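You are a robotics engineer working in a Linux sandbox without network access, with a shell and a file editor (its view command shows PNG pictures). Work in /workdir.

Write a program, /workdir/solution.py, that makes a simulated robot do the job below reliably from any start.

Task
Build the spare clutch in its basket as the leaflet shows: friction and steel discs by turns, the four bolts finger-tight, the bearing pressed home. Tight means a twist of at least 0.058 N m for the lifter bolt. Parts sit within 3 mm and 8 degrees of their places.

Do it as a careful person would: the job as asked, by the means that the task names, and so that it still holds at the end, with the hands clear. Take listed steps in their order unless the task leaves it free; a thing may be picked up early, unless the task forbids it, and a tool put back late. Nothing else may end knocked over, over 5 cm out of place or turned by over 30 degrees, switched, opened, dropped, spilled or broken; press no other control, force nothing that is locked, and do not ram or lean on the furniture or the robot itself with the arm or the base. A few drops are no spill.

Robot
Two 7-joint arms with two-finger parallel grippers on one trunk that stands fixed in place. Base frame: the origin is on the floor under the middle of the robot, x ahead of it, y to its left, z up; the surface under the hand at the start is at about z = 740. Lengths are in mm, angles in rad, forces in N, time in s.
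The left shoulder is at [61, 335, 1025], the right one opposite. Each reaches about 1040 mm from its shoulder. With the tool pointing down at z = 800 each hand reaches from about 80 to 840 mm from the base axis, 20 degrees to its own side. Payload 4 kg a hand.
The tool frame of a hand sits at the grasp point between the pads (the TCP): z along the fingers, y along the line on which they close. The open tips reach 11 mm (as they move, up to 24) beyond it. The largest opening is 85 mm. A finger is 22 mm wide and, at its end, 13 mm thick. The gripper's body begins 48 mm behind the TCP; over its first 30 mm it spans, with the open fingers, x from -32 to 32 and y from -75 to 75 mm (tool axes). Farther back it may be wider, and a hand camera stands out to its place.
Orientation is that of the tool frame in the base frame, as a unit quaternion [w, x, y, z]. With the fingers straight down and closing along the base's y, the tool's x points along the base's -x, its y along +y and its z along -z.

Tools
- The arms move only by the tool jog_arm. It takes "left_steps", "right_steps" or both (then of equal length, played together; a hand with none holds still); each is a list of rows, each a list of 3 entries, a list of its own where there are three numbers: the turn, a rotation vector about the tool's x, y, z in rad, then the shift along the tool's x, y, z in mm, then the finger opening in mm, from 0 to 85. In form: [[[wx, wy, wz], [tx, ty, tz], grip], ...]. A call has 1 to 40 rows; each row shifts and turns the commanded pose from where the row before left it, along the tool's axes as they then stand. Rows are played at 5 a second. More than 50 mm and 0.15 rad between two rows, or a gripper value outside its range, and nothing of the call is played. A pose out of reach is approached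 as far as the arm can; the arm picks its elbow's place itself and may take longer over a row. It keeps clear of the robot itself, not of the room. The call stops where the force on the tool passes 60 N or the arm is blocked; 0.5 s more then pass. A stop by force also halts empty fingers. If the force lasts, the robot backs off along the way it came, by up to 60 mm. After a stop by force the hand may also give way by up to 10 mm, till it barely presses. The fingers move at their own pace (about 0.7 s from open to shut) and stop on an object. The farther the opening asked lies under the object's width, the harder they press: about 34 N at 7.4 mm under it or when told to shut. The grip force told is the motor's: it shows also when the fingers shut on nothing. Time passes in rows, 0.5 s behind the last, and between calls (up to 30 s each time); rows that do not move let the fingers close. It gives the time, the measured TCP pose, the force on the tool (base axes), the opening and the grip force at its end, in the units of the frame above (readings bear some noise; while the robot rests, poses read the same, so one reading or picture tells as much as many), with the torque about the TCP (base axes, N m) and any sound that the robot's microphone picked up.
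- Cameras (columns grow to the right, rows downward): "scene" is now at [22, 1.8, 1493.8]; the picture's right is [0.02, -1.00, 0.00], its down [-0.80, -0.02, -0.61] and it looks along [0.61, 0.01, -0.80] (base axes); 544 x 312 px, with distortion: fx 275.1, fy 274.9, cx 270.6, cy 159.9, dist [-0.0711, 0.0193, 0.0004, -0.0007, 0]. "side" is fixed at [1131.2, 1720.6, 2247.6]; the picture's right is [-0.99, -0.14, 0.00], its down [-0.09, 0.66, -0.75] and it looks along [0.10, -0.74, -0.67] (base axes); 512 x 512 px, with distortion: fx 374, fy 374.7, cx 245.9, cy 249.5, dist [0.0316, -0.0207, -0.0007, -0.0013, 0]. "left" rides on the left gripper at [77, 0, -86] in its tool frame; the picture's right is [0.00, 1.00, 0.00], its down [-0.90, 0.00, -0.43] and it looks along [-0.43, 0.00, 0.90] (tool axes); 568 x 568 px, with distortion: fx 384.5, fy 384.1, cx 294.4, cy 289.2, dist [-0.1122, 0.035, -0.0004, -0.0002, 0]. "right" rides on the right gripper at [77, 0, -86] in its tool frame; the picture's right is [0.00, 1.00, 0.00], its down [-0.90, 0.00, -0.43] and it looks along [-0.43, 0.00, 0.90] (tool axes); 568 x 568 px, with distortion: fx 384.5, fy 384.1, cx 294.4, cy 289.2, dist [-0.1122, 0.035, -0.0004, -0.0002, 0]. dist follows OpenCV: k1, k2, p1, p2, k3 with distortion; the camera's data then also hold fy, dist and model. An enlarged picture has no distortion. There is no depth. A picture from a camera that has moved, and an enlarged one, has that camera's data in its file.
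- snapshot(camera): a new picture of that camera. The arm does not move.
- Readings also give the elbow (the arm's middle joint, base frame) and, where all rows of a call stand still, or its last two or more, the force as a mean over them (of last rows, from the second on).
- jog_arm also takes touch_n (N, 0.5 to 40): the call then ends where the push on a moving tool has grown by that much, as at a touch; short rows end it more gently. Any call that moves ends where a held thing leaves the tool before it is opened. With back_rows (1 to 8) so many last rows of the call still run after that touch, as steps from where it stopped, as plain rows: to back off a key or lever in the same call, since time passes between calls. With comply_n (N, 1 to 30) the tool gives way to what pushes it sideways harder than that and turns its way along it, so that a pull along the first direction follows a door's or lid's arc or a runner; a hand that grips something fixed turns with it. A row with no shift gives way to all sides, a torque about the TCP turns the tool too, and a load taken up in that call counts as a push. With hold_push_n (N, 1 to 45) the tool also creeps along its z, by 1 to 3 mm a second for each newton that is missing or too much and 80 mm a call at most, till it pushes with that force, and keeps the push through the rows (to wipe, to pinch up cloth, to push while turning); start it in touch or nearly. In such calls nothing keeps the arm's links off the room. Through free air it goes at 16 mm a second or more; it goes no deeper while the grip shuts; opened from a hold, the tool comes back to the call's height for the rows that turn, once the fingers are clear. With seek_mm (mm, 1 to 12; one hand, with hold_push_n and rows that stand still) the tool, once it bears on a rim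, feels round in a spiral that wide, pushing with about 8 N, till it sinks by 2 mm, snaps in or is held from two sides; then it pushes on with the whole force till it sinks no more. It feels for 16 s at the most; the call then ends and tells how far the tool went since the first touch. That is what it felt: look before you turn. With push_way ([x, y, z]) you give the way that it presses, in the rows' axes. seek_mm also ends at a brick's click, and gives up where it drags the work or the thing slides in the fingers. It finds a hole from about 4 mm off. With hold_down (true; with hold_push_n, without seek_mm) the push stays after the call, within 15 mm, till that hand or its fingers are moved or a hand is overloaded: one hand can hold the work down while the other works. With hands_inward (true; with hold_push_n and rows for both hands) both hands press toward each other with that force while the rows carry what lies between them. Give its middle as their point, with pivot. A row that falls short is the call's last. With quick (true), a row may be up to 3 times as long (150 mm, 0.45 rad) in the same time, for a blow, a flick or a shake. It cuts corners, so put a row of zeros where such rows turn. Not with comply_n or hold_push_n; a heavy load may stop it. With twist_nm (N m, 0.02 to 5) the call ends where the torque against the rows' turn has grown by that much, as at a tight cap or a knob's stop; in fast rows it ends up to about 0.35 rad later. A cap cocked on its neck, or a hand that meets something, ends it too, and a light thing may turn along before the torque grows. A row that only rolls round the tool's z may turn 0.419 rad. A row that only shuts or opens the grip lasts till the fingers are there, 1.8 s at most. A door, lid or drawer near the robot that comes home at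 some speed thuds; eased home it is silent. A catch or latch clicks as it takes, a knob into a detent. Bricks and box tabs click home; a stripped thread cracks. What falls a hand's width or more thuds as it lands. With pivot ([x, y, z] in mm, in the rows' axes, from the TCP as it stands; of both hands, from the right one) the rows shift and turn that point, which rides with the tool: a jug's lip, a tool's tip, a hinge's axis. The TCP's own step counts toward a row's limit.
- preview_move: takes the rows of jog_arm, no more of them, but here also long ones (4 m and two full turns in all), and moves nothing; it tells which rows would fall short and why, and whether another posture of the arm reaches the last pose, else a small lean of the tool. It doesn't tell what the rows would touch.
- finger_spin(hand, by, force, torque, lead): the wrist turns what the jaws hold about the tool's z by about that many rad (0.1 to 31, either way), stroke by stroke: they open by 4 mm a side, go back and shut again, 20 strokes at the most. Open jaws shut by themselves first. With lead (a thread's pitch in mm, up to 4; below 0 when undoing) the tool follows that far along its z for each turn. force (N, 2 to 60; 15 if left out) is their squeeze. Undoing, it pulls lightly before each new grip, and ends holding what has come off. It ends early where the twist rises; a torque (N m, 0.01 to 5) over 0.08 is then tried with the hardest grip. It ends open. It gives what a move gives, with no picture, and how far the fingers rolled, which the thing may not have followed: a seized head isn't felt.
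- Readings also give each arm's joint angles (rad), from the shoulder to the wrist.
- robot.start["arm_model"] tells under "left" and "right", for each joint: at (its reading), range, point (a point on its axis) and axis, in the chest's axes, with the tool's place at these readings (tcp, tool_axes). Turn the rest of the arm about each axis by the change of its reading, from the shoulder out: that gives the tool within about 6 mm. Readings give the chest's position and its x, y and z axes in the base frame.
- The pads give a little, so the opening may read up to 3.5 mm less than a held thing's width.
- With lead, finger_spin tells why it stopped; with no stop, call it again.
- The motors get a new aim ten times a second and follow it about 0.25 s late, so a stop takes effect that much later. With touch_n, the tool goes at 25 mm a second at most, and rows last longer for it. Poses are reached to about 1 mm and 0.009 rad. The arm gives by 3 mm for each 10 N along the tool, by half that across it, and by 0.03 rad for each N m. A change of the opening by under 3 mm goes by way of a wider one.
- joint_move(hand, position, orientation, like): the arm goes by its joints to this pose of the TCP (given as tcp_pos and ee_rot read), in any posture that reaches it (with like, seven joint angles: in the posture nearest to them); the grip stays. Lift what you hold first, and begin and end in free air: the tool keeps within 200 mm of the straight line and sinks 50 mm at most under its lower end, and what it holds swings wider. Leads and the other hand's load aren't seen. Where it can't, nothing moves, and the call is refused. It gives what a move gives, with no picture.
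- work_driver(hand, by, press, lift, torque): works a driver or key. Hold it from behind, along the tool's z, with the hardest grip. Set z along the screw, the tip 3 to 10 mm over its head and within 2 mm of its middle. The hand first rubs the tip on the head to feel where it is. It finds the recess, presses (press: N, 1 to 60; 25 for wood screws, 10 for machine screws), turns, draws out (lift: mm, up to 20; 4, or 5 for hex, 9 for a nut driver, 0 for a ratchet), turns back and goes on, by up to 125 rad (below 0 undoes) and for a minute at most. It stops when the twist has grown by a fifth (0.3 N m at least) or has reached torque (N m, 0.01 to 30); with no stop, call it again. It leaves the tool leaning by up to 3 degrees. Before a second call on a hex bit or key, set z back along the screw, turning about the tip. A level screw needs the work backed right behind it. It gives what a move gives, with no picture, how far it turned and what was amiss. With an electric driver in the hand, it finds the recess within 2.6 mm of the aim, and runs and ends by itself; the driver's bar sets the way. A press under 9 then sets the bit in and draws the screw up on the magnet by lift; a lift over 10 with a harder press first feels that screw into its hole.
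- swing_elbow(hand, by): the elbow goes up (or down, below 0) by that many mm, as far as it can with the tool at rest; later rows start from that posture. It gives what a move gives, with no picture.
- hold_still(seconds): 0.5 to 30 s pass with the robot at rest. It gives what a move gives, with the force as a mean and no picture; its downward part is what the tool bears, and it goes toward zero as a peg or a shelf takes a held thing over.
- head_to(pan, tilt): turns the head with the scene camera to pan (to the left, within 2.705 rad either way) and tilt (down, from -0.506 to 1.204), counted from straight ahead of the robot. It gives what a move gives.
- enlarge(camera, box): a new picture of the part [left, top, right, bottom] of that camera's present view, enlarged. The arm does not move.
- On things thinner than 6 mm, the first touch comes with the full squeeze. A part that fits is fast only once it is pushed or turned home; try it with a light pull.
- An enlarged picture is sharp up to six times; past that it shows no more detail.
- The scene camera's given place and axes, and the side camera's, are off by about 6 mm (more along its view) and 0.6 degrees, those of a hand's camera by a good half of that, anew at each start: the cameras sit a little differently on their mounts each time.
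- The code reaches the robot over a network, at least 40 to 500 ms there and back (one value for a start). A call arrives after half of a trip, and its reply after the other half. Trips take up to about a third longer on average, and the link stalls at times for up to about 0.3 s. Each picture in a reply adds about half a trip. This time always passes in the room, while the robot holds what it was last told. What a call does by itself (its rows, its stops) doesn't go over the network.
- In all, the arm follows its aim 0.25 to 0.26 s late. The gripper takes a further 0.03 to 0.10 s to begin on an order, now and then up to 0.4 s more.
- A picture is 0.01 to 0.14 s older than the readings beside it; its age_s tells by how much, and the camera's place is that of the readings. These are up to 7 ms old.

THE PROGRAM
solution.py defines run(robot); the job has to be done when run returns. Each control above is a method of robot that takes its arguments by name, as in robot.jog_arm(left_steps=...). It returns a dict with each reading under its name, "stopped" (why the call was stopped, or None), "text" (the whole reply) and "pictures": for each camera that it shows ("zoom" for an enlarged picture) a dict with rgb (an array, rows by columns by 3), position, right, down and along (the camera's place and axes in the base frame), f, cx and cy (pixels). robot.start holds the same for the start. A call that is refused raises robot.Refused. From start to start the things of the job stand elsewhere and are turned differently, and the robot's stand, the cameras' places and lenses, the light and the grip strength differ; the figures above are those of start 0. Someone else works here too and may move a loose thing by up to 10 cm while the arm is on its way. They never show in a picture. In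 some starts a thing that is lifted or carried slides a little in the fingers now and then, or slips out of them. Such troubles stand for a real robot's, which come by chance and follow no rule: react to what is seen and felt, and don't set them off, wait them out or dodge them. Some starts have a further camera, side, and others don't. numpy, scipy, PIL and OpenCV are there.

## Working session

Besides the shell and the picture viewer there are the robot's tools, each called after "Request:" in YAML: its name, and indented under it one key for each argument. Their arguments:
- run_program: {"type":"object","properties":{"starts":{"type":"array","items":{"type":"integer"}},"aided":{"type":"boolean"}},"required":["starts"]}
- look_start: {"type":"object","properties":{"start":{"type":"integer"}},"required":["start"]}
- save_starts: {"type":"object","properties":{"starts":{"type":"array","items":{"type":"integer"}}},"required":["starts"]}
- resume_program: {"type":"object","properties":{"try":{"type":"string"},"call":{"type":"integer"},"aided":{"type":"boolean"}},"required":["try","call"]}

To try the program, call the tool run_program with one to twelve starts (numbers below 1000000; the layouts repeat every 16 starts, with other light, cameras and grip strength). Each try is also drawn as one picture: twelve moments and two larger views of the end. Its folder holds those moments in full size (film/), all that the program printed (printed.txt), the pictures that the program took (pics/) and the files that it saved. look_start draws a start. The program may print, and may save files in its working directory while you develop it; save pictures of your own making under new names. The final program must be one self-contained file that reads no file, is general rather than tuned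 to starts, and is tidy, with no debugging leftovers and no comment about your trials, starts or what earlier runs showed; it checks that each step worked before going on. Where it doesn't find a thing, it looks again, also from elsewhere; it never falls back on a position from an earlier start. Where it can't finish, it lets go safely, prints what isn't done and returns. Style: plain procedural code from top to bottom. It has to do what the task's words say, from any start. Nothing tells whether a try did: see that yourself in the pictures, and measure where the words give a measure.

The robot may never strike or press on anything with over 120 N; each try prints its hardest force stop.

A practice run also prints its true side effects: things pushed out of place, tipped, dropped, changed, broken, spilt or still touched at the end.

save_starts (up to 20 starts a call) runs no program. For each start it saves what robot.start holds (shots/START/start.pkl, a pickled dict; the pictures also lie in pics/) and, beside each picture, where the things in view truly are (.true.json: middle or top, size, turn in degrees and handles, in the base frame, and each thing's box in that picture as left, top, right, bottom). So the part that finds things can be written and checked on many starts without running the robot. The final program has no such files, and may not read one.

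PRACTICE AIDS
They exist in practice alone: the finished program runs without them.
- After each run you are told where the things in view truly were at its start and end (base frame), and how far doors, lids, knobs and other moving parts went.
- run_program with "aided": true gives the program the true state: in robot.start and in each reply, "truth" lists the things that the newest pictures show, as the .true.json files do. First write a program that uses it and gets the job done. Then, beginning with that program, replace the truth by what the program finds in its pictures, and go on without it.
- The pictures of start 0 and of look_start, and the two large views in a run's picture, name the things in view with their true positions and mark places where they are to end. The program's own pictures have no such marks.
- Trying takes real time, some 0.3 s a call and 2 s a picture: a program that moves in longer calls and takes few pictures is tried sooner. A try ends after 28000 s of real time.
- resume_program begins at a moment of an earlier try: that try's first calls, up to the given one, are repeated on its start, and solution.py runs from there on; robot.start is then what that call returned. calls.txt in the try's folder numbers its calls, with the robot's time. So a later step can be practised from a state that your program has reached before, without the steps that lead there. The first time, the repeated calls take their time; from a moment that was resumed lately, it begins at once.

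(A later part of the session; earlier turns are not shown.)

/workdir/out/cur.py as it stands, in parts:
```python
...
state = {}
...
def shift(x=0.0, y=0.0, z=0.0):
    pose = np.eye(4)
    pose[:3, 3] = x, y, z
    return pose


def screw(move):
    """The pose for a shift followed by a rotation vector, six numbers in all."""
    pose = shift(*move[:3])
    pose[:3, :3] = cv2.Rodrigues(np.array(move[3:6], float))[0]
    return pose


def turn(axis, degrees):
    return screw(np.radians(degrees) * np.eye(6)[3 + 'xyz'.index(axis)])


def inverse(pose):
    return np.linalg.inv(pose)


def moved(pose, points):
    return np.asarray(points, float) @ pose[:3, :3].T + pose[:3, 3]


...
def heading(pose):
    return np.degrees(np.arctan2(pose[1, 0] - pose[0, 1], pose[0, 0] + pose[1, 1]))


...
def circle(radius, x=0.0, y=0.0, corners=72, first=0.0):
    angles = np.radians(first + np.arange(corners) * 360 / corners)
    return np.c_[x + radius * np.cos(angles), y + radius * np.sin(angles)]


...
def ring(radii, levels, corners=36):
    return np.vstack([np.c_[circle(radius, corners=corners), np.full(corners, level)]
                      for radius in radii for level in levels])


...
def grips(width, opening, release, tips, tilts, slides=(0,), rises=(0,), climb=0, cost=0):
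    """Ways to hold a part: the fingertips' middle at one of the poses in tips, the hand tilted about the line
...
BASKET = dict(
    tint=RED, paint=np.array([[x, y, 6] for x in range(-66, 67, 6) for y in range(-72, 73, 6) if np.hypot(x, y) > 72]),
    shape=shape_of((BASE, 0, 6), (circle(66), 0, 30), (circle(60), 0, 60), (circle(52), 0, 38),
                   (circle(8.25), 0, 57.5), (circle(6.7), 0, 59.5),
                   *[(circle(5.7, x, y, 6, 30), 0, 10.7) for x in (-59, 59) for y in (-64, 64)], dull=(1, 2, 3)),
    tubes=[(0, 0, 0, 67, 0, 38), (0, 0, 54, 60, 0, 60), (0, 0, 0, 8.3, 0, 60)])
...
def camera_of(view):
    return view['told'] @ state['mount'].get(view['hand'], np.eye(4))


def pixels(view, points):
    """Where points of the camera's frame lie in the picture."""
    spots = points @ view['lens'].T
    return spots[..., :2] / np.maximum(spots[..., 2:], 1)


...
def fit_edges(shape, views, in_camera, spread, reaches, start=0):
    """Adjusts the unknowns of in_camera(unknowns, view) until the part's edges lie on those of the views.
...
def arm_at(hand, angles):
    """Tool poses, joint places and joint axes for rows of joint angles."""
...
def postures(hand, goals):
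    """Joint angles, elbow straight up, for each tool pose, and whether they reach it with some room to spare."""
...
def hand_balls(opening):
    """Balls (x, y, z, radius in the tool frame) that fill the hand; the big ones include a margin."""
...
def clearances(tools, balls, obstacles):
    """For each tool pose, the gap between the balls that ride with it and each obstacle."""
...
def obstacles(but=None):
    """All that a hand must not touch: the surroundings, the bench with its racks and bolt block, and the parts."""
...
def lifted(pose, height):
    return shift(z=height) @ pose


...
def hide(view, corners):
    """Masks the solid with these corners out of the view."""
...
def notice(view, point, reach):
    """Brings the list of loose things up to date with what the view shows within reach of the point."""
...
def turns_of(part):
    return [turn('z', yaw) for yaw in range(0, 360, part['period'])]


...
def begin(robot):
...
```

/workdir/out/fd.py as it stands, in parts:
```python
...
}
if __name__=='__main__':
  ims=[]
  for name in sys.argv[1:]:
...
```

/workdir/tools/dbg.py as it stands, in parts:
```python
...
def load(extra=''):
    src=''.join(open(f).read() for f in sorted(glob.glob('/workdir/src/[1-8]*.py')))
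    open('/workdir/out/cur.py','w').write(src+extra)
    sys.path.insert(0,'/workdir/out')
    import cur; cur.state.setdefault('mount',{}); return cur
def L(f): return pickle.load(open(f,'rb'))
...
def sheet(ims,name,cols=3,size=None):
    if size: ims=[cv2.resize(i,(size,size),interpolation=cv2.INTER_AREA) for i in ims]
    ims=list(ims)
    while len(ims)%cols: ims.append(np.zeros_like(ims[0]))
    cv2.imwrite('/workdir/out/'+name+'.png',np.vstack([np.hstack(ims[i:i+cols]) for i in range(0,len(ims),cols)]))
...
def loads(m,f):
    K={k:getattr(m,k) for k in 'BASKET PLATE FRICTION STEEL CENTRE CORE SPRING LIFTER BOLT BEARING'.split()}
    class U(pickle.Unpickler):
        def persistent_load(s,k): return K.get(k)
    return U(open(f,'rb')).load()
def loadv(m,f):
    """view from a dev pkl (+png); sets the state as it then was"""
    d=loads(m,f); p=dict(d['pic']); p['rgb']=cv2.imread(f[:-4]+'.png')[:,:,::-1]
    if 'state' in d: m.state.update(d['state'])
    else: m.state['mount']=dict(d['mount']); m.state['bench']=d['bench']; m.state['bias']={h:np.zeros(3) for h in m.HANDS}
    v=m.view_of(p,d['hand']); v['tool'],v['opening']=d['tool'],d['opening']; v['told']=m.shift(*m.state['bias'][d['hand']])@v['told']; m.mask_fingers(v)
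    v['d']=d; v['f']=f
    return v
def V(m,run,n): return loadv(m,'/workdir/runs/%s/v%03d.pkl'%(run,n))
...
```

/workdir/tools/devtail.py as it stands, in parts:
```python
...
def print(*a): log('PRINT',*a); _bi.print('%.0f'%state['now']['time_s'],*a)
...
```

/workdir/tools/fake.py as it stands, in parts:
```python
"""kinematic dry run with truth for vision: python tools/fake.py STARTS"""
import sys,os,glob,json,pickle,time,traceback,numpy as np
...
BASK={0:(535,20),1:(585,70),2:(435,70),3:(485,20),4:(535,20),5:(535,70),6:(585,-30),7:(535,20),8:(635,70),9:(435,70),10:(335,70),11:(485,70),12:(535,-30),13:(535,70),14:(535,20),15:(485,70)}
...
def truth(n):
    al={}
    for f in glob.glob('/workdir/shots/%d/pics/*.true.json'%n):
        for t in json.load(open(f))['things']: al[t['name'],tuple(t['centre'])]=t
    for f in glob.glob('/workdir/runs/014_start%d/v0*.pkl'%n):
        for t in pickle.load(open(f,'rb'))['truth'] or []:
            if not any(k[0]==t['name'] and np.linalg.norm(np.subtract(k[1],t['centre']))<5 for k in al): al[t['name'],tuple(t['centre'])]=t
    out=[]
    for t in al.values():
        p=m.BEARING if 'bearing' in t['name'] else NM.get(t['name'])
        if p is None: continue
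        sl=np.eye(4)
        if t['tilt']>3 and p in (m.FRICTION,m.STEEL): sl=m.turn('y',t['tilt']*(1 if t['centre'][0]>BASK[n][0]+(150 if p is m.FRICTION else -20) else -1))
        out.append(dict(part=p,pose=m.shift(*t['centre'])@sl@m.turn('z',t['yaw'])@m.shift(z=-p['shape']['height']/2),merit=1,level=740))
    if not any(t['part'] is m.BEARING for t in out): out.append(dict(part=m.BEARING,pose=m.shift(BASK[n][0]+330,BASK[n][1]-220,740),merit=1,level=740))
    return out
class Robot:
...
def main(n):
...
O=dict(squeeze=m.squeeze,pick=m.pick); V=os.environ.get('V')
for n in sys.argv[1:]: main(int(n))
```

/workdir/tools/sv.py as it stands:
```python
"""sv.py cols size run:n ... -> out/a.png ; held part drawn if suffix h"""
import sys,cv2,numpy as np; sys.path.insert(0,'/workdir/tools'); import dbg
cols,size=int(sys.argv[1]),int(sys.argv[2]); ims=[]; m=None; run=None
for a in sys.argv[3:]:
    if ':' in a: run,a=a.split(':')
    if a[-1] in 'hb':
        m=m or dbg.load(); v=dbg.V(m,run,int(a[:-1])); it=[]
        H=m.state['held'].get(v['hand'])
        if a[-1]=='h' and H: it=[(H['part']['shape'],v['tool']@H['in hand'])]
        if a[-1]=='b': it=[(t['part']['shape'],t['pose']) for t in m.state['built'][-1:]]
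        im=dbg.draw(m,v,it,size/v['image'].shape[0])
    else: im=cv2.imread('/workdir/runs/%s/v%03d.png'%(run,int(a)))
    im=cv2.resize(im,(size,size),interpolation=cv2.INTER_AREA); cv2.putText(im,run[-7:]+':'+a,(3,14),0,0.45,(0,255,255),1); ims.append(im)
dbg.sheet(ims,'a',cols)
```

Request:
run_program:
  starts: [3]
  aided: true

```text
start 3: the program ran to its end; ended at 202 s after 115 calls; force stops 0; side effects: none; picture: runs/017_start3/film.png
truly, at the start (base frame, mm): four-post plate middle [445.0, -157.0, 760.0], turned -56.0 degrees; friction disc middle [635.0, 340.0, 753.0], turned -68.0 degrees; plain steel disc middle [491.0, 386.0, 747.0], turned -90.0 degrees; friction disc middle [635.0, 195.0, 753.0], turned -62.0 degrees; plain steel disc middle [474.0, 182.0, 753.0], turned -86.0 degrees; friction disc middle [635.0, 50.0, 753.0], turned -56.0 degrees; clutch centre middle [628.0, -113.0, 752.0], turned 86.0 degrees; lifter plate middle [743.0, -248.0, 744.0], turned -112.0 degrees; clutch spring middle [639.0, -370.0, 756.0], turned -140.0 degrees; clutch spring middle [765.0, -344.0, 756.0], turned 60.0 degrees; clutch spring middle [521.0, -308.0, 756.0], turned -38.0 degrees; clutch spring middle [509.0, -440.0, 756.0], turned 41.0 degrees; lifter bolt middle [460.0, -429.0, 751.0], turned -45.0 degrees; lifter bolt middle [387.0, -499.0, 751.0], turned -97.0 degrees; lifter bolt middle [560.0, -435.0, 751.0], turned 0.0 degrees; lifter bolt middle [636.0, -427.0, 751.0], turned -99.0 degrees
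truly, at the end (base frame, mm): four-post plate middle [445.0, -157.0, 760.0], turned -56.0 degrees; friction disc middle [635.0, 340.0, 753.0], turned -68.0 degrees; plain steel disc middle [491.0, 386.0, 747.0], turned -90.0 degrees; friction disc middle [635.0, 195.0, 753.0], turned -62.0 degrees; plain steel disc middle [475.0, 181.0, 753.0], turned -85.0 degrees; friction disc middle [635.0, 50.0, 753.0], turned -56.0 degrees; clutch centre middle [628.0, -113.0, 752.0], turned 86.0 degrees; lifter plate middle [743.0, -248.0, 744.0], turned -112.0 degrees; clutch spring middle [639.0, -370.0, 756.0], turned -140.0 degrees; clutch spring middle [765.0, -344.0, 756.0], turned 60.0 degrees; clutch spring middle [521.0, -308.0, 756.0], turned -38.0 degrees; clutch spring middle [509.0, -440.0, 756.0], turned 41.0 degrees; lifter bolt middle [460.0, -429.0, 751.0], turned -45.0 degrees; lifter bolt middle [560.0, -435.0, 751.0], turned 0.0 degrees; orange ball bearing middle [655.0, -300.0, 744.0], turned 177.0 degrees; clutch leaflet middle [824.0, 20.0, 873.0], turned -90.0 degrees
```

```bash
cd /workdir; grep "^[A-F] \|Trace\|Error" runs/017_start3/log.txt | cut -c1-250; grep -A60 "^F slow" runs/017_start3/log.txt | tail -36 | cut -c1-330; python tools/sv.py 4 400 017_start3:1 2 3 4 5 6 7 8
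```

```text
A jm comp [-0.5 -0.2  0.2] [ 0.6 -0.2  0.2] [-0.4  0.9 -1.1] [ 0.6 -0.7  0.7]
D jm steps [-0.4 -0.4 -0.8] [-0.4 -0.4 -0.4] [-0.1 -0.1 -0.6] [ 0.4 -0.1  0.1] [ 0.  -0.1 -0.6]
B jog steps [-0.1  0.2  0.6] [-0.5 -0.3 -0.3] [-0.5 -0.5  0.4] [-0.4  0.9 -0.3] [ 0.3  0.  -0.7] [-0.3  0.7  0.1]
B still [-0.2  1.  -0.2]
C jog fb [0.5 0.4 0.8] [0.2 0.  0.4] [-0.3 -0.4 -0.2] [ 0.2 -1.3  0.5] [-0.2  1.4 -0.1] [0.3 0.3 0.1] [ 0.4 -1.1 -0.4] [ 0.   1.  -0.9]
E jog fb in place [ 0.1  0.9 -0.2] [-0.1 -0.4 -0.4] [-0.2 -0.3 -0.4] [ 0.8 -0.3 -0.5] [-0.2  0.8 -0.5]
F slow jog steps [-0.3 -0.3  0. ] [-0.4 -0.1  0.3] [-0.7 -0.3 -0.9] [-0.1  0.1 -0.2]
A jm comp [-0.2 -0.6 -0.4] [0.  0.9 0.8] [-0.1 -0.6 -0.3] [-0.1 -0.4  0. ]
D jm steps [-0.1  0.6  0.2] [-0.4  0.3 -0.4] [-0.4  0.3  0. ] [-0.1 -0.5 -0.6] [ 0.2 -0.1 -0.5]
B jog steps [ 0.1 -0.3  0.4] [ 0.2 -0.2  0.7] [-0.1 -0.2 -0.7] [-0.9 -0.1  0.1] [-0.8  0.1 -0.1] [0.1 0.2 0. ]
B still [0.  0.2 0.2]
C jog fb [0.2 0.1 0.5] [-0.2  0.2  0.1] [-0.3 -1.2  0.1] [ 0.7  1.  -1. ] [-0.7  1.  -0.2] [-0.7 -1.1 -0.2] [-0.1 -0.8  0.1] [ 0.6 -0.3 -0.6]
E jog fb in place [ 0.8 -0.2  0. ] [-0.3 -0.2  0.1] [-1.3  0.1  0.2] [0.1 0.9 0.5] [-0.3  1.  -0.8]
F slow jog steps [-0.3  0.  -0.1] [-0.1 -0.1  0.4] [ 0.4  0.1 -1.4] [0.2 0.  0. ]
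A jm comp [-0.3 -0.6 -0.4] [0.1 0.8 0.2] [ 0.  -0.6  0. ] [0.  0.7 0.3]
D jm steps [-0.1 -0.6 -0.2] [ 0.  -0.7 -0.2] [ 0.  -0.5 -0.1] [-0.1 -0.4 -0.2] [-0.1 -0.4 -0.1]
B jog steps [-0.2  0.1 -0.2] [-0.4 -0.4 -0.9] [-1.1 -0.1 -1.1] [-0.2  0.2  0.1] [-1.4  0.3  0.2] [-1.3  0.3 -0.4]
B still [-1.2  0.4 -0.1]
C jog fb [-0.1  0.   0.3] [-0.9  0.2  0.5] [0.3 0.2 0.6] [ 0.2 -0.2  0. ] [ 0.1 -0.4 -0.4] [0.  1.3 0.1] [ 0.2  0.4 -1. ] [-1.  -0.9 -1.5]
E jog fb in place [ 0.  -0.7 -1.5] [ 0.   0.1 -0.6] [ 0.   0.1 -0.6] [ 1.   0.2 -0.4] [ 0.3 -0.7 -0.5]
F slow jog steps [ 0.1 -0.1  0.1] [-0.7  0.6 -0.5] [-0.3  0.  -0.6] [-0.6 -0.8 -0.6]
Traceback (most recent call last):
E jog fb in place [ 0.  -0.7 -1.5] [ 0.   0.1 -0.6] [ 0.   0.1 -0.6] [ 1.   0.2 -0.4] [ 0.3 -0.7 -0.5]
    97 159 jm r (400.1 -100.1 880.1 h170.0 l12.2) w85.3/0 F[ 0  0 -2] e[ 0.1 -0.1  0.1]   
    98 162 jog r (399.3 -99.4 876.5 h170.0 l12.2) w85.3/0 F[0 0 1]   
    99 165 jog r (399.7 -100.0 873.4 h170.0 l12.1) w85.3/0 F[1 0 1]   
    100 168 jog r (399.4 -100.8 870.4 h170.0 l12.1) w85.3/0 F[ 0  0 -1]   
F slow jog steps [ 0.1 -0.1  0.1] [-0.7  0.6 -0.5] [-0.3  0.  -0.6] [-0.6 -0.8 -0.6]
    101 171 jm r (330.0 -329.9 970.8 h89.9 l0.2) w85.3/0 F[1 0 0] e[0.  0.1 0.8] DQ0.12   
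    102 175 jm l (473.9 181.9 803.4 h-0.0 l0.3) w85.3/0 F[0 0 0] e[-0.1 -0.1 -0.7]   
    103 176 jog l (474.0 181.5 803.6 h0.0 l0.0) w54.2/0 F[0 1 0]   
    104 179 jog l (474.4 181.6 764.1 h0.0 l0.0) w54.2/0 F[1 0 0]   
    105 185 jog l (474.3 181.3 764.1 h0.0 l0.0) w89.4/0 F[ 0 -1  0]   
    106 pic v001
    107 187 jog l (474.4 182.0 824.8 h0.0 l0.0) w88.7/0 F[1 0 0]   
    108 pic v002
    109 190 jm l (373.9 162.1 864.3 h-39.7 l0.1) w88.7/0 F[1 0 1] e[-0.1  0.1  0.2] DQ0.40   
    110 192 jm l (473.8 182.2 823.1 h0.1 l0.3) w89.3/0 F[0 0 0] e[-0.2  0.2 -1. ]   
    111 pic v003
[{'name': 'friction disc', 'centre': [635.0, 340.0, 753.0], 'size': [116.0, 116.0, 3.0], 'yaw': -68.0, 'tilt': 0, 'foot_top_z': [752.0, 755.0]}, {'name': 'plain steel disc', 'centre': [491.0, 386.0, 747.0], 'size': [106.0, 106.0, 2.0], 'yaw': -90.0, 'tilt': 7, 'foot_top_z': [739.0, 756.0]}, {'name': 'friction disc', 'centre': [6
    112 198 jog l (474.6 181.1 761.3 h0.0 l0.3) w89.3/0 F[ 0 -1  0]   
    113 pic v004
    114 200 jog l (474.4 181.6 762.2 h0.0 l0.2) w54.1/0 F[0 2 0]   
    115 202 jog l (474.1 182.5 820.6 h0.1 l0.2) w54.1/0 F[1 1 1]   
  TROUBLE in travel the left arm does not reach
Traceback (most recent call last):
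  File "solution.py", line 1426, in run
    travel(h,lifted(g,40)); jog(h,opening=54); jog(h,g,pace=4,touch_n=5); jog(h,opening=85); picture_of(h,np.array([x,y,z]),75)
    ~~~~~~^^^^^^^^^^^^^^^^
  File "solution.py", line 1349, in w
    try: r=f(*a,**k)
           ~^^^^^^^^
  File "solution.py", line 645, in travel
    raise Trouble(f'the {hand} arm does not reach')
<run_path>.Trouble: the left arm does not reach
[ WARN:0@0.100] global loadsave.cpp:275 findDecoder imread_('/workdir/runs/017_start3/v005.png'): can't open/read file: check file path/integrity
Traceback (most recent call last):
  File "/workdir/tools/sv.py", line 13, in <module>
    im=cv2.resize(im,(size,size),interpolation=cv2.INTER_AREA); cv2.putText(im,run[-7:]+':'+a,(3,14),0,0.45,(0,255,255),1); ims.append(im)
cv2.error: OpenCV(4.12.0) /io/opencv/modules/imgproc/src/resize.cpp:4208: error: (-215:Assertion failed) !ssize.empty() in function 'resize'
```

```bash
cd /workdir && python tools/sv.py 4 400 017_start3:1 2 3 4; python - <<'E'
import sys; sys.path.insert(0,'/workdir/tools'); import dbg
m=dbg.load()
for n in (1,2,3,4):
    d=dbg.loads(m,'runs/017_start3/v%03d.pkl'%n); print([ (t['centre'],t['tilt']) for t in d['truth'] if 'steel' in t['name']])
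E
```

```text
[([491.0, 386.0, 747.0], 7), ([474.0, 181.0, 763.0], 2)]
[([491.0, 386.0, 747.0], 7), ([474.0, 182.0, 823.0], 2)]
[([491.0, 386.0, 747.0], 7), ([474.0, 182.0, 822.0], 2)]
[([491.0, 386.0, 747.0], 7), ([474.0, 181.0, 760.0], 2)]
```

View /workdir/out/a.png

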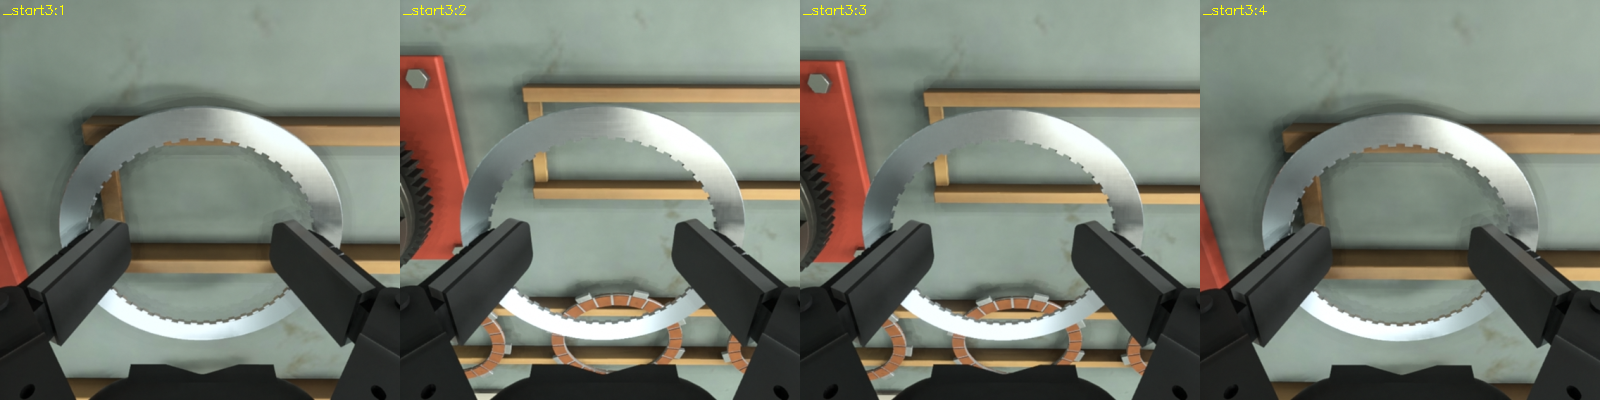

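```bash
cd /workdir && cat out/det.py; grep -h "notice" runs/015_start3/log.txt | head -8 | cut -c1-200; python tools/sv.py 4 400 015_start3:11 12 13 14 21 23 50 63; cat out/f1.txt | tail -22 | grep -v friction
```

```text
import sys,time; sys.path.insert(0,'/workdir/tools')
from dbg import *
m=load()
from cur import *
from layouts import things
NM={'four-post plate':PLATE,'friction disc':FRICTION,'plain steel disc':STEEL,'clutch centre':CENTRE,'lifter plate':LIFTER,'clutch spring':SPRING,'lifter bolt':BOLT,'orange ball bearing':BEARING}
for s in map(int,sys.argv[1:]):
    TT={(t['name'],tuple(t['centre'])):t for t in things(s)}
    fs=sorted(glob.glob('/workdir/runs/014_start%d/v*.pkl'%s))
    for f in fs:
        for t in L(f)['truth'] or []: TT[(t['name'],tuple(t['centre']))]=t
    TT=[t for t in TT.values() if t['name'] in NM]; state['things']=[]; t0=time.process_time()
    for f in fs:
        if L(f)['tag']!='survey': continue
        v=loadv(m,f); notice(v,v['d']['point'],190)
        out=[]
        for th in state['things']:
            if th['view'] is not v: continue
            mid=middle_of(th['part'],th['pose']); c=[t for t in TT if NM[t['name']] is th['part'] and np.hypot(*(t['centre'][:2]-mid[:2]))<6]
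            if not c and th['part'] is not BEARING: out.append('FALSE %s %s m%.2f l%d'%(th['part']['name'],(mid-state['bench'][:3,3]).round(),th['merit'],lean(th['pose'])))
            elif c and abs(lean(th['pose'])-c[0]['tilt'])>4: out.append('lean %s %d:%d'%(th['part']['name'],lean(th['pose']),c[0]['tilt']))
        for t in TT:
            p=NM[t['name']]; P=shift(*t['centre'][:2],t['foot_top_z'][0])
            if in_sight(dict(part=p,pose=P),v,v['d']['point'],190) and not any(th['view'] is v and th['part'] is p and apart(th['pose'],P)<8 for th in state['things']): out.append('MISS %s %s'%(p['name'],(P[:3,3]-state['bench'][:3,3]).round()))
        if out: print('   ',f[-8:-4],'; '.join(out))
    print(s,'%.0fs'%(time.process_time()-t0),[sum(th['part'] is p for th in state['things']) for p in PARTS],'min merit %.2f'%min(th['merit'] for th in state['things']),flush=True)
  notice -> STE(490.8 386.6 746.4 h89.4 l7.1)1.12 | 1
  notice -> STE(473.0 183.7 751.3 h-90.7 l0.6)1.19 | 2
  notice -> CEN(628.2 -112.5 739.2 h86.4 l0.1)1.05 PLA(445.6 -156.5 739.4 h33.5 l0.0)1.17 SPR(521.2 -307.0 739.5 h-3.5 l0.0)1.00 | 5
  notice -> CEN(628.4 -112.2 739.2 h86.4 l0.0)1.08 LIF(742.2 -247.1 739.4 h67.9 l0.0)1.11 | 6
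  notice -> SPR(508.5 -439.7 739.6 h-1.3 l0.0)1.08 SPR(521.3 -307.7 739.6 h1.7 l0.0)1.11 SPR(638.7 -369.4 739.6 h0.9 l0.0)1.08 BOL(387.0 -499.0 739.6 h17.6 l0.0)1.11 BOL(460.4 -428.3 739.6 h15.1 l0.0)
  notice -> LIF(742.9 -247.1 739.5 h68.0 l0.0)1.03 SPR(765.7 -342.5 739.5 h0.3 l0.0)1.11 SPR(639.8 -368.6 739.6 h-0.2 l0.0)1.06 BEA(655.8 -299.3 739.5 h0.7 l0.0)1.11 BOL(636.5 -426.3 739.6 h14.7 l0.0)
  notice -> PLA(446.1 -155.8 739.4 h33.8 l0.0)1.12 SPR(522.2 -306.4 739.6 h-0.1 l0.0)1.00 | 14
  notice -> STE(473.9 183.8 751.5 h0.5 l0.0)1.00 | 13
Not finished: no bearing is to be seen.
calls 319 cpu 81
===== 14 17 things
   spring [ 818. -360.] right w18 cost 3.0 tilt 12
   bolt [ 505. -337.] right w10 cost 8.0 tilt 12
Trying again: no hand can get at the bearing.
Trying again: no hand can get at the bearing.
Trying again: no hand can get at the bearing.
Not finished: no bearing is to be seen.
calls 319 cpu 66
===== 15 17 things
Trying again: the right arm does not reach.
   spring [ 765. -206.] right w18 cost 3.0 tilt 12
Trying again: no hand can get at the bearing.
Trying again: no hand can get at the bearing.
Trying again: no hand can get at the bearing.
Not finished: no bearing is to be seen.
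calls 317 cpu 58
```

View /workdir/out/a.png

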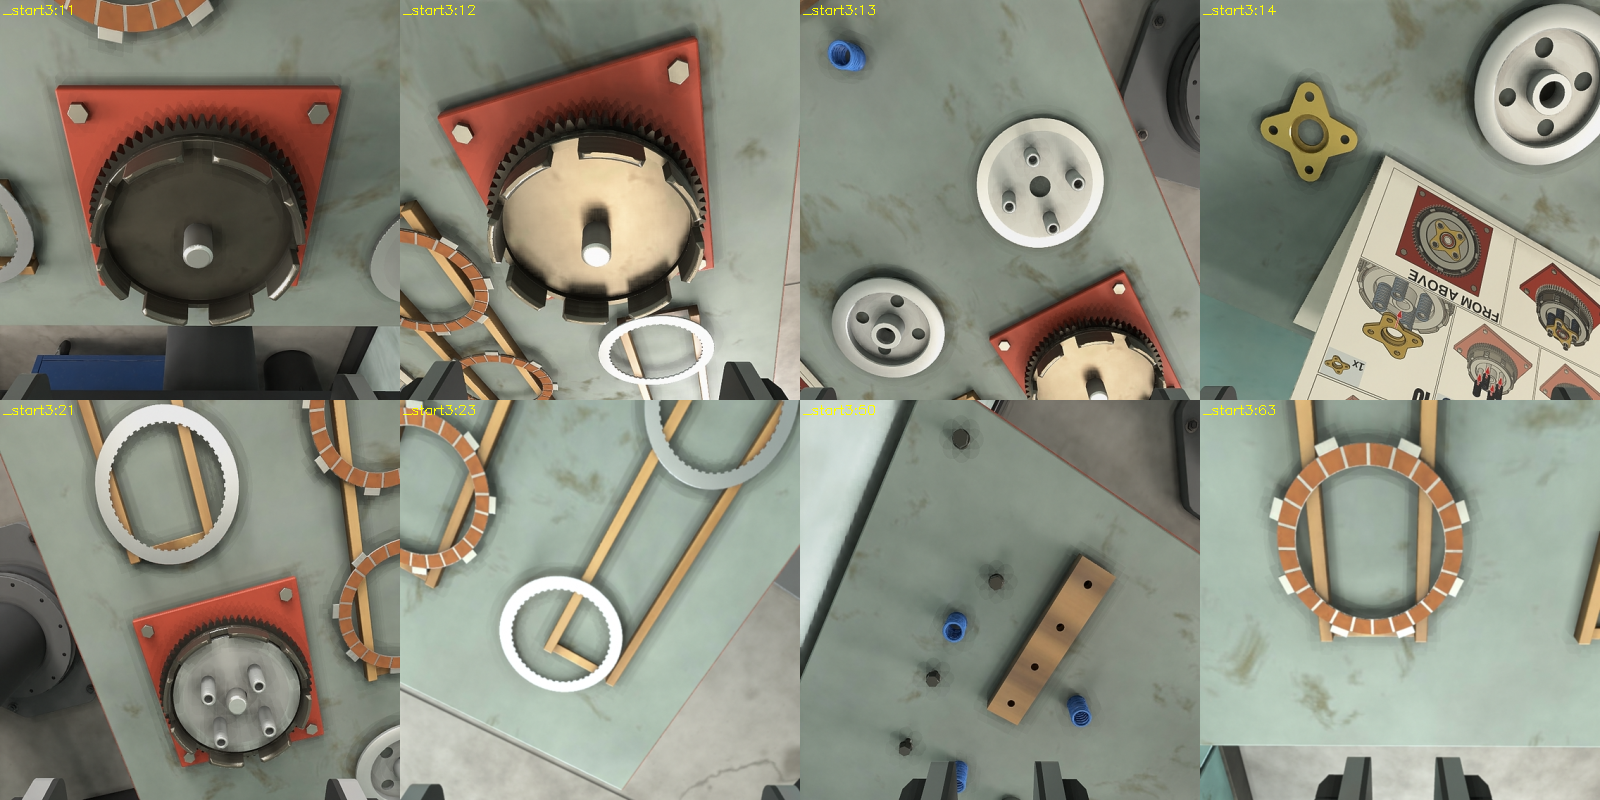

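```bash
cd /workdir && cat > out/wall.py <<'E'
import sys; sys.path.insert(0,'/workdir/tools')
from dbg import *
m=load()
v0=V(m,'015_start3',20); st=dict(m.state); mount=dict(st['mount']); B=st['bench']; bias=dict(st['bias'])
ims=[]
for n in (1,3,8,10):
    v=V(m,'015_start3',n); m.state['mount']=mount
    h=v['hand']; v['told']=m.shift(*bias[h])@m.inverse(m.shift(*m.state['bias'][h]))@v['told']
    T=m.inverse(m.camera_of(v))@B; s=6.0; N=780
    X,Y=np.meshgrid((np.arange(N)-N/2)/s,(np.arange(N)-N/2)/s)
    uv=m.pixels(v,m.moved(T,np.dstack([X,Y,0*X+60]))).astype(np.float32)
    im=np.clip((cv2.remap(v['image'],uv[...,0],uv[...,1],cv2.INTER_CUBIC)-25)*1.5,0,255).astype(np.uint8)[:,:,::-1].copy()
    for r in (54,58):
        for a in np.arange(0,360,3): cv2.circle(im,(int(N/2+s*r*np.cos(np.radians(a))),int(N/2+s*r*np.sin(np.radians(a)))),1,(0,255,0),-1)
    for k in range(8):
        for y in (-6.5,6.5):
            P=m.moved(m.turn('z',45*k),[[50,y,0],[62,y,0]])[:,:2]*s+N/2; cv2.line(im,P[0].astype(int),P[1].astype(int),(255,255,0),1)
    ims.append(im)
sheet(ims,'a',2)
E
OMP_NUM_THREADS=1 python out/wall.py; cat > out/bear.py <<'E'
import sys,json; sys.path.insert(0,'/workdir/tools')
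from dbg import *
m=load(); m.PARTS=(m.BEARING,); out={}
for s in (0,1,2,3,5,6,8,10,12,14,15):
    m.state['things']=[]
    for f in sorted(glob.glob('/workdir/runs/014_start%d/v*.pkl'%s)):
        d=L(f)
        if d['tag']=='survey' and d['hand']=='right': v=loadv(m,f); m.notice(v,d['point'],190)
    out[s]=[t['pose'][:2,3].round().tolist() for t in m.state['things']]; print(s,out[s],[(t['pose']-m.state['bench'])[:2,3].round() for t in m.state['things']])
json.dump(out,open('/workdir/out/bear.json','w'))
E
OMP_NUM_THREADS=1 python out/bear.py
```

```text
0 [[692.0, -335.0]] [array([ 157., -355.])]
1 [[931.0, -257.0]] [array([ 346., -327.])]
2 [[606.0, -313.0]] [array([ 171., -383.])]
3 [[655.0, -300.0]] [array([ 170., -320.])]
5 [[734.0, -188.0]] [array([ 199., -259.])]
6 [[936.0, -365.0]] [array([ 351., -335.])]
8 [[767.0, -265.0]] [array([ 132., -335.])]
10 [[417.0, -239.0]] [array([  82., -309.])]
12 [[714.0, -335.0]] [array([ 179., -304.])]
14 [[793.0, -282.0]] [array([ 258., -302.])]
15 [[607.0, -175.0]] [array([ 122., -245.])]
```

View /workdir/out/a.png

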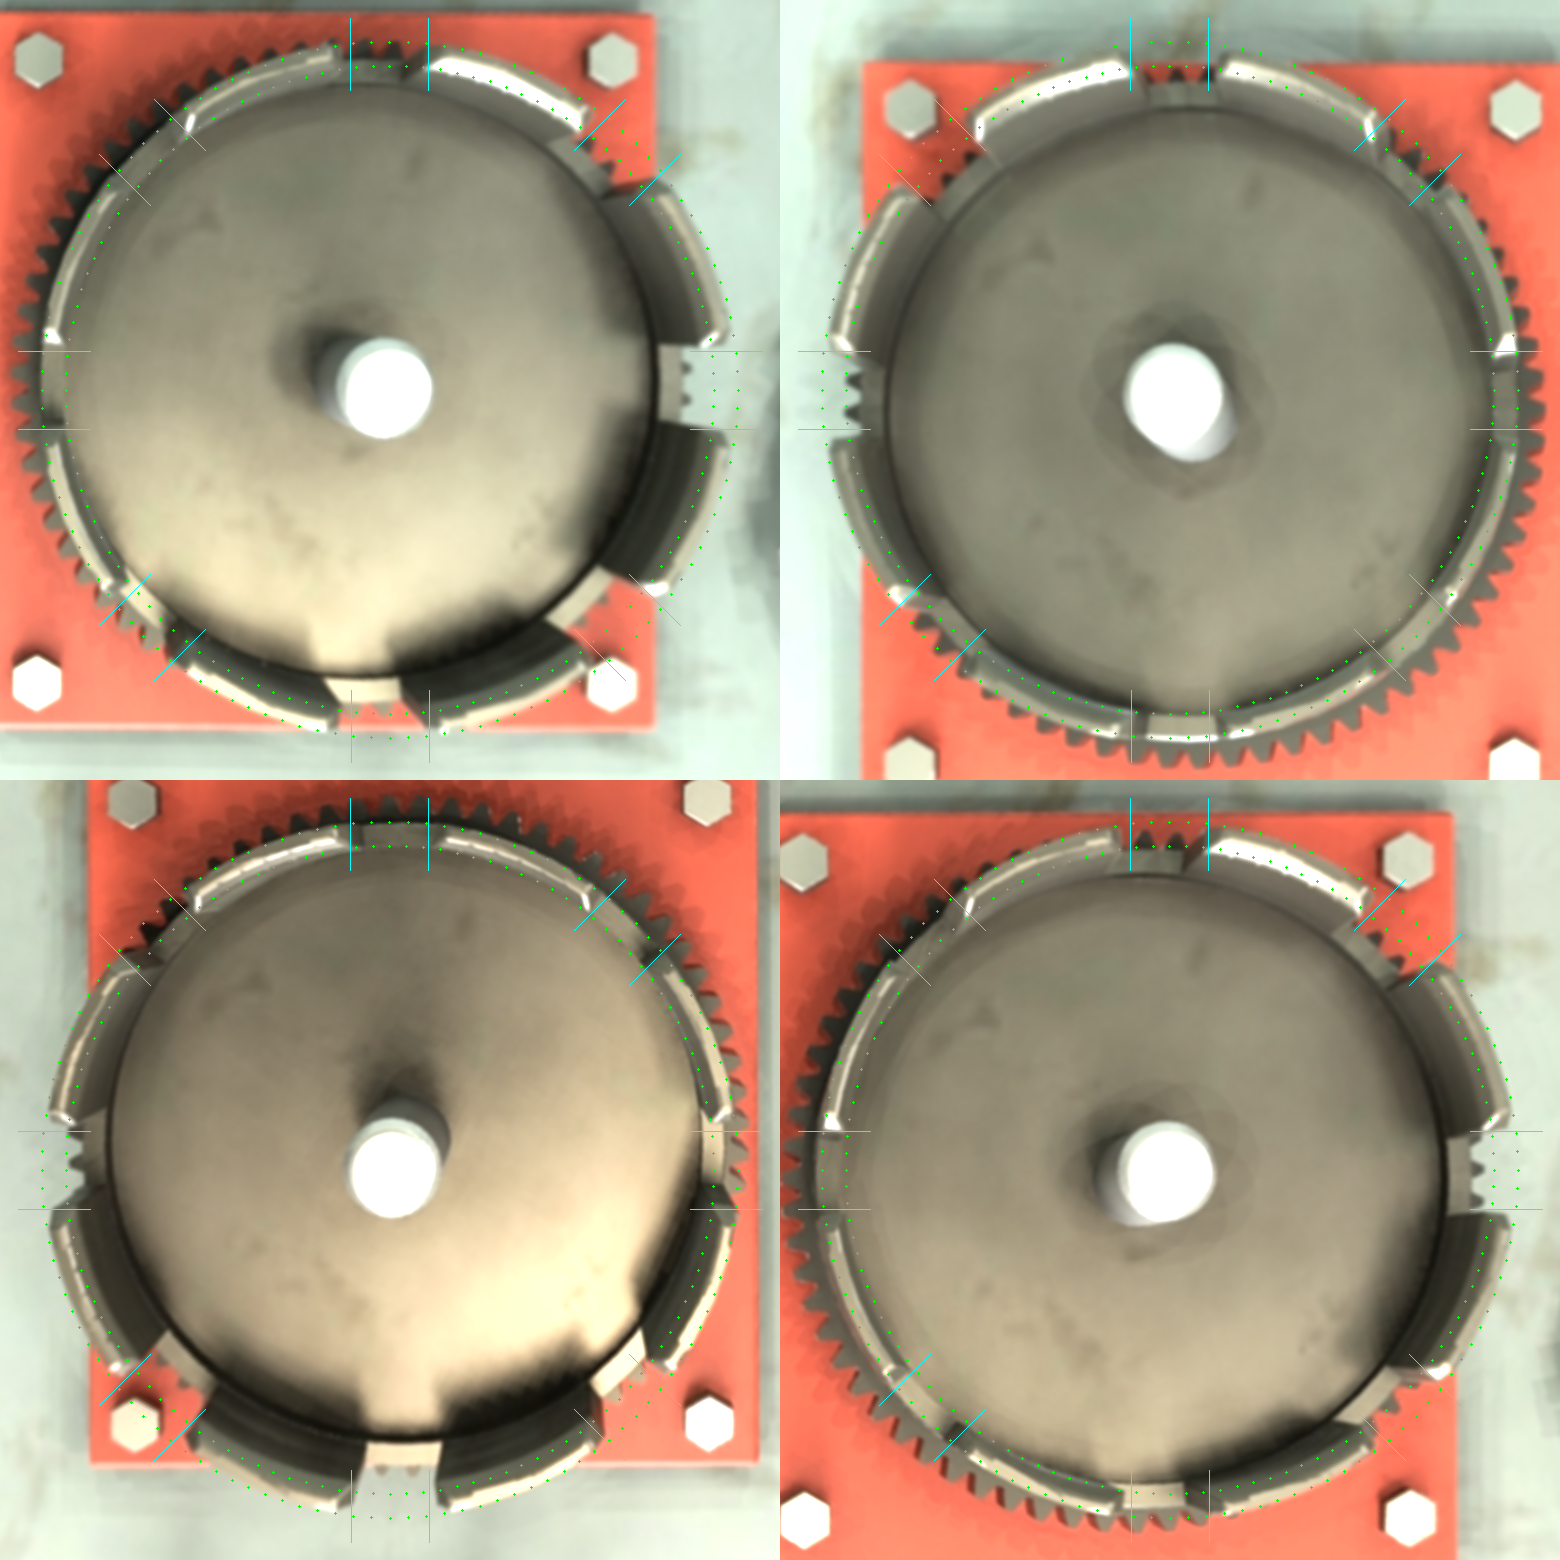

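```bash
cd /workdir && python - <<'E'
p='tools/fake.py'; s=open(p).read()
s=s.replace("pose=m.shift(BASK[n][0]+330,BASK[n][1]-220,740)","pose=m.shift(*json.load(open('/workdir/out/bear.json')).get(str(n),[[BASK[n][0]+330,BASK[n][1]-330]])[0],740)")
s=s.replace("for n in sys.argv[1:]: main(int(n))","if __name__=='__main__':\n    for n in sys.argv[1:]: main(int(n))")
open(p,'w').write(s)
E
cat > out/reach.py <<'E'
import sys; sys.path.insert(0,'/workdir/tools')
from fake import *
np.set_printoptions(precision=2,suppress=True,linewidth=170)
for n,part in ((8,m.LIFTER),(5,m.LIFTER),(1,m.BEARING),(6,m.BEARING)):
    r=Robot(n); m.find_basket=lambda *a,**k:(1,m.shift(*BASK[n],740)); m.begin(r); T=truth(n)
    t=[t for t in T if t['part'] is part][0]; S['things']=[]; print(n,t['pose'][:3,3],m.heading(t['pose']))
    if n==8: print(np.array(S['model']['right']['range']))
    for tilt in (12,24,30,36,42,48,55):
        G=m.grips(72,84,80,[m.shift(z=4)@m.turn('z',45)],(tilt,),climb=9) if part is m.LIFTER else m.grips(27,42,34,[m.shift(z=2.5)],(tilt,),climb=9)
        best=[]
        for g in G:
            P=t['pose']@np.array(m.turns_of(part))@g['tool']; q,ok=m.postures('right',P); q2,ok2=m.postures('right',m.lifted(P,60)); gap=m.clearances(P,m.hand_balls(g['opening']),m.obstacles())
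            tools,_,_=m.arm_at('right',q); e=np.linalg.norm(tools[:,:3,3]-P[:,:3,3],axis=1)
            for k in range(len(P)):
                if e[k]<3: best.append((round(q[k,3],2),int(ok[k]),int(ok2[k]),round(m.heading(P[k]@m.DOWN)),gap[k,:3].min().round(),gap[k,3].round(1),q[k,4:].round(1).tolist()))
        print('  tilt',tilt,*sorted(best,reverse=True)[:3],sep='\n      ')
E
OMP_NUM_THREADS=1 python out/reach.py | sed 's/np.float64//g'
```

```text
8 [ 922.  -230.   739.5] -77.0
[[-3.05  3.05]
 [-2.2   2.2 ]
 [-3.05  3.05]
 [ 0.03  2.53]
 [-3.05  3.05]
 [-2.04  2.04]
 [-3.05  3.05]]
  tilt
      12
  tilt
      24
  tilt
      30
  tilt
      36
      ((0.27), 0, 0, 148, (-3.0), (7.8), [0.5, 1.0, -1.0])
      ((0.27), 0, 0, -32, (-3.0), (7.8), [0.5, 1.0, 2.1])
  tilt
      42
      ((0.51), 1, 1, 148, (-5.0), (8.2), [0.7, 0.9, -1.3])
      ((0.51), 1, 1, -32, (-5.0), (6.8), [0.7, 0.9, 1.9])
  tilt
      48
      ((0.65), 1, 1, 148, (-8.0), (9.0), [1.0, 0.8, -1.5])
      ((0.65), 1, 1, -32, (-8.0), (-5.8), [1.0, 0.8, 1.7])
  tilt
      55
      ((0.75), 1, 1, 148, (-9.0), (10.6), [1.2, 0.8, -1.8])
      ((0.75), 1, 1, -32, (-9.0), (-19.9), [1.2, 0.8, 1.4])
      ((0.0), 0, 0, 58, (5.0), (-19.9), [-1.0, 1.2, -1.7])
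5 [ 854.  -238.   739.5] 71.0
  tilt
      12
      ((0.0), 0, 0, 26, (29.0), (7.7), [-0.1, 1.4, -2.8])
      ((0.0), 0, 0, -154, (29.0), (7.7), [-0.1, 1.4, 0.4])
  tilt
      24
      ((0.81), 1, 1, 26, (34.0), (7.6), [-0.2, 0.8, -2.6])
      ((0.81), 1, 1, -154, (34.0), (7.6), [-0.2, 0.8, 0.5])
  tilt
      30
      ((0.99), 1, 1, 26, (36.0), (7.6), [-0.4, 0.6, -2.4])
      ((0.99), 1, 1, -154, (36.0), (7.6), [-0.4, 0.6, 0.7])
  tilt
      36
      ((1.14), 1, 1, 26, (38.0), (7.8), [-0.7, 0.4, -2.1])
      ((1.14), 1, 1, -154, (38.0), (7.8), [-0.7, 0.4, 1.0])
  tilt
      42
      ((1.25), 1, 1, 26, (40.0), (6.8), [-1.2, 0.3, -1.6])
      ((1.25), 1, 1, -154, (40.0), (8.2), [-1.2, 0.3, 1.6])
  tilt
      48
      ((1.34), 1, 1, 26, (42.0), (-5.8), [-1.8, 0.4, -1.0])
      ((1.34), 1, 1, -154, (42.0), (9.0), [-1.8, 0.4, 2.2])
  tilt
      55
      ((1.42), 1, 1, 26, (43.0), (-19.9), [-2.2, 0.5, -0.6])
      ((1.42), 1, 1, -154, (43.0), (10.6), [-2.2, 0.5, 2.6])
1 [ 931. -257.  740.] 0.0
  tilt
      12
  tilt
      24
  tilt
      30
      ((0.55), 1, 1, 180, (38.0), (4.2), [0.1, 0.8, -0.1])
      ((0.55), 0, 0, 0, (38.0), (4.2), [0.1, 0.8, 3.0])
      ((0.52), 1, 1, 15, (49.0), (4.2), [-0.2, 0.8, -2.8])
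  tilt
      36
      ((0.79), 1, 1, 180, (38.0), (4.6), [0.1, 0.5, -0.2])
      ((0.79), 1, 0, 0, (38.0), (4.6), [0.1, 0.5, 2.9])
      ((0.77), 1, 1, 15, (51.0), (4.6), [-0.3, 0.5, -2.7])
  tilt
      42
      ((0.97), 1, 1, 180, (38.0), (5.2), [0.3, 0.3, -0.4])
      ((0.97), 1, 1, 0, (38.0), (5.2), [0.3, 0.3, 2.8])
      ((0.94), 1, 1, 15, (53.0), (5.2), [-0.6, 0.3, -2.4])
  tilt
      48
      ((1.1), 1, 1, 180, (38.0), (6.2), [1.3, 0.1, -1.4])
      ((1.1), 1, 1, 0, (38.0), (-1.4), [1.3, 0.1, 1.8])
      ((1.07), 1, 1, 15, (54.0), (-1.4), [-1.3, 0.2, -1.7])
  tilt
      55
      ((1.21), 1, 1, 180, (38.0), (8.0), [-0.4, -0.2, 0.3])
      ((1.21), 1, 1, 0, (38.0), (-16.3), [-0.4, -0.2, -2.8])
      ((1.19), 1, 1, 15, (56.0), (-16.3), [-2.3, 0.3, -0.7])
6 [ 936. -365.  740.] 0.0
  tilt
      12
  tilt
      24
  tilt
      30
      ((0.52), 1, 1, 180, (46.0), (4.2), [-0.0, 0.8, 0.1])
      ((0.52), 0, 0, 0, (46.0), (4.2), [-0.0, 0.8, -3.1])
      ((0.47), 1, 0, 165, (35.0), (4.2), [0.2, 0.8, -0.4])
  tilt
      36
      ((0.78), 1, 1, 180, (46.0), (4.6), [-0.1, 0.5, 0.1])
      ((0.78), 0, 0, 0, (46.0), (4.6), [-0.1, 0.5, -3.0])
      ((0.73), 1, 1, 165, (32.0), (4.6), [0.3, 0.6, -0.5])
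  tilt
      42
      ((0.96), 1, 1, 180, (46.0), (5.2), [-0.2, 0.2, 0.2])
      ((0.96), 1, 0, 0, (46.0), (5.2), [-0.2, 0.2, -3.0])
      ((0.91), 1, 1, 165, (30.0), (5.2), [0.6, 0.4, -0.8])
  tilt
      48
      ((1.09), 1, 1, 180, (46.0), (6.2), [-1.0, 0.0, 1.1])
      ((1.09), 1, 1, 0, (46.0), (-1.4), [-1.0, 0.0, -2.1])
      ((1.04), 1, 1, 165, (28.0), (6.2), [1.2, 0.2, -1.4])
  tilt
      55
      ((1.2), 1, 1, 180, (46.0), (8.0), [0.2, -0.2, -0.2])
      ((1.2), 0, 1, 0, (46.0), (-16.3), [0.2, -0.2, 3.0])
      ((1.15), 1, 1, 165, (26.0), (8.0), [2.1, 0.3, -2.3])
```

```bash
cd /workdir && cat > out/foc.py <<'E'
import sys; sys.path.insert(0,'/workdir/tools')
from dbg import *
m=load()
for run in ('015_start0','015_start3','015_start10'):
  fs=sorted(glob.glob('/workdir/runs/%s/v*.pkl'%run)); V(m,run,20); st=dict(m.state); mount=dict(st['mount']); B=st['bench']; bias=dict(st['bias'])
  for h in m.HANDS:
    vs=[];nc=0
    for f in fs:
        d=loads(m,f)
        if d['hand']!=h: continue
        cal='calibrate' in d['by']
        if cal or (d['by'][-1]=='inspect' and d['radius']>60):
            v=loadv(m,f); v['told']=m.shift(*bias[h])@m.inverse(m.shift(*m.state['bias'][h]))@v['told']
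            if not cal: m.hide(v,m.moved(B,m.ring([62],[30,80],16)))
            vs.append(v); nc+=not cal
    for name,sp in (('plain',(1e-6,1e-6)),('scale',(0.02,1e-6)),('focal',(1e-6,0.02)),('both',(0.02,0.02))):
        def inc(u,v):
            T=m.inverse(v['told']@mount[h]@m.screw(u))@B@m.screw([*u[6:9],0,0,u[9]])@np.diag([1+u[10]]*3+[1])
            return np.diag([1+u[11],1+u[11],1,1])@T
        u,s=m.fit_edges(m.BASKET['shape'],vs,inc,np.array([3,3,3,.01,.01,.01,3,3,3,.02,*sp]),(1.5,1,.7,.5,.5,.5))
        print(run,h,len(vs),nc,name,'mount',u[:3],'bench',u[6:9],'scale%% %.2f focal%% %.2f'%(100*u[10],100*u[11]),'sup %.3f'%s.mean())
E
OMP_NUM_THREADS=1 python out/foc.py
```

```text
015_start0 left 10 5 plain mount [ 0.14 -0.48  0.19] bench [-0.    0.03 -0.14] scale% -0.00 focal% 0.00 sup 0.783
015_start0 left 10 5 scale mount [ 0.14 -0.46  0.24] bench [ 0.    0.03 -0.11] scale% -0.03 focal% 0.00 sup 0.783
015_start0 left 10 5 focal mount [ 0.16 -0.46  0.04] bench [-0.    0.04 -0.17] scale% -0.00 focal% 0.08 sup 0.782
015_start0 left 10 5 both mount [ 0.15 -0.39  0.05] bench [-0.    0.03 -0.12] scale% -0.05 focal% 0.12 sup 0.783
015_start0 right 7 2 plain mount [-0.14 -0.16 -0.1 ] bench [0.   0.02 0.03] scale% 0.00 focal% 0.00 sup 0.802
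015_start0 right 7 2 scale mount [-0.15 -0.09 -0.37] bench [0.   0.03 0.01] scale% 0.11 focal% -0.00 sup 0.802
015_start0 right 7 2 focal mount [-0.15 -0.11 -0.23] bench [0.   0.03 0.02] scale% 0.00 focal% 0.06 sup 0.803
015_start0 right 7 2 both mount [-0.15 -0.09 -0.37] bench [0.   0.03 0.01] scale% 0.10 focal% 0.01 sup 0.801
015_start3 left 8 3 plain mount [ 0.27  0.14 -0.1 ] bench [-0.02  0.07  0.1 ] scale% -0.00 focal% 0.00 sup 0.742
015_start3 left 8 3 scale mount [ 0.18  0.17 -0.64] bench [-0.01  0.03 -0.06] scale% 0.23 focal% 0.00 sup 0.726
015_start3 left 8 3 focal mount [ 0.23  0.19 -0.78] bench [-0.02  0.05 -0.11] scale% -0.00 focal% 0.35 sup 0.740
015_start3 left 8 3 both mount [ 0.12 -0.08  0.13] bench [-0.02  0.04  0.01] scale% -0.41 focal% 0.43 sup 0.743
015_start3 right 7 2 plain mount [-0.01 -1.41  0.53] bench [-0.01 -0.05 -0.92] scale% -0.00 focal% -0.00 sup 0.844
015_start3 right 7 2 scale mount [-0.07 -1.07  1.49] bench [ 0.   -0.   -0.34] scale% -0.48 focal% 0.00 sup 0.835
015_start3 right 7 2 focal mount [-0.02 -1.45  0.64] bench [-0.01 -0.05 -0.91] scale% -0.00 focal% -0.05 sup 0.844
015_start3 right 7 2 both mount [-0.06 -0.93  1.25] bench [ 0.01 -0.   -0.31] scale% -0.54 focal% 0.17 sup 0.836
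015_start10 left 9 4 plain mount [ 0.03  0.26 -0.04] bench [ 0.01 -0.01  0.2 ] scale% 0.00 focal% 0.00 sup 0.748
015_start10 left 9 4 scale mount [0.06 0.18 0.04] bench [ 0.01 -0.01  0.17] scale% -0.03 focal% 0.00 sup 0.751
015_start10 left 9 4 focal mount [ 0.02  0.26 -0.08] bench [ 0.01 -0.01  0.2 ] scale% -0.00 focal% 0.02 sup 0.749
015_start10 left 9 4 both mount [ 0.07  0.16 -0.02] bench [ 0.01 -0.    0.13] scale% -0.06 focal% 0.09 sup 0.748
015_start10 right 8 3 plain mount [-0.08 -0.11  0.05] bench [-0.01  0.01 -0.04] scale% 0.00 focal% 0.00 sup 0.821
015_start10 right 8 3 scale mount [-0.04 -0.14 -0.15] bench [-0.01  0.01 -0.13] scale% 0.10 focal% -0.00 sup 0.822
015_start10 right 8 3 focal mount [-0.08 -0.11 -0.03] bench [-0.01  0.01 -0.06] scale% 0.00 focal% 0.04 sup 0.821
015_start10 right 8 3 both mount [-0.04 -0.13 -0.16] bench [-0.01  0.01 -0.13] scale% 0.10 focal% -0.00 sup 0.822
```

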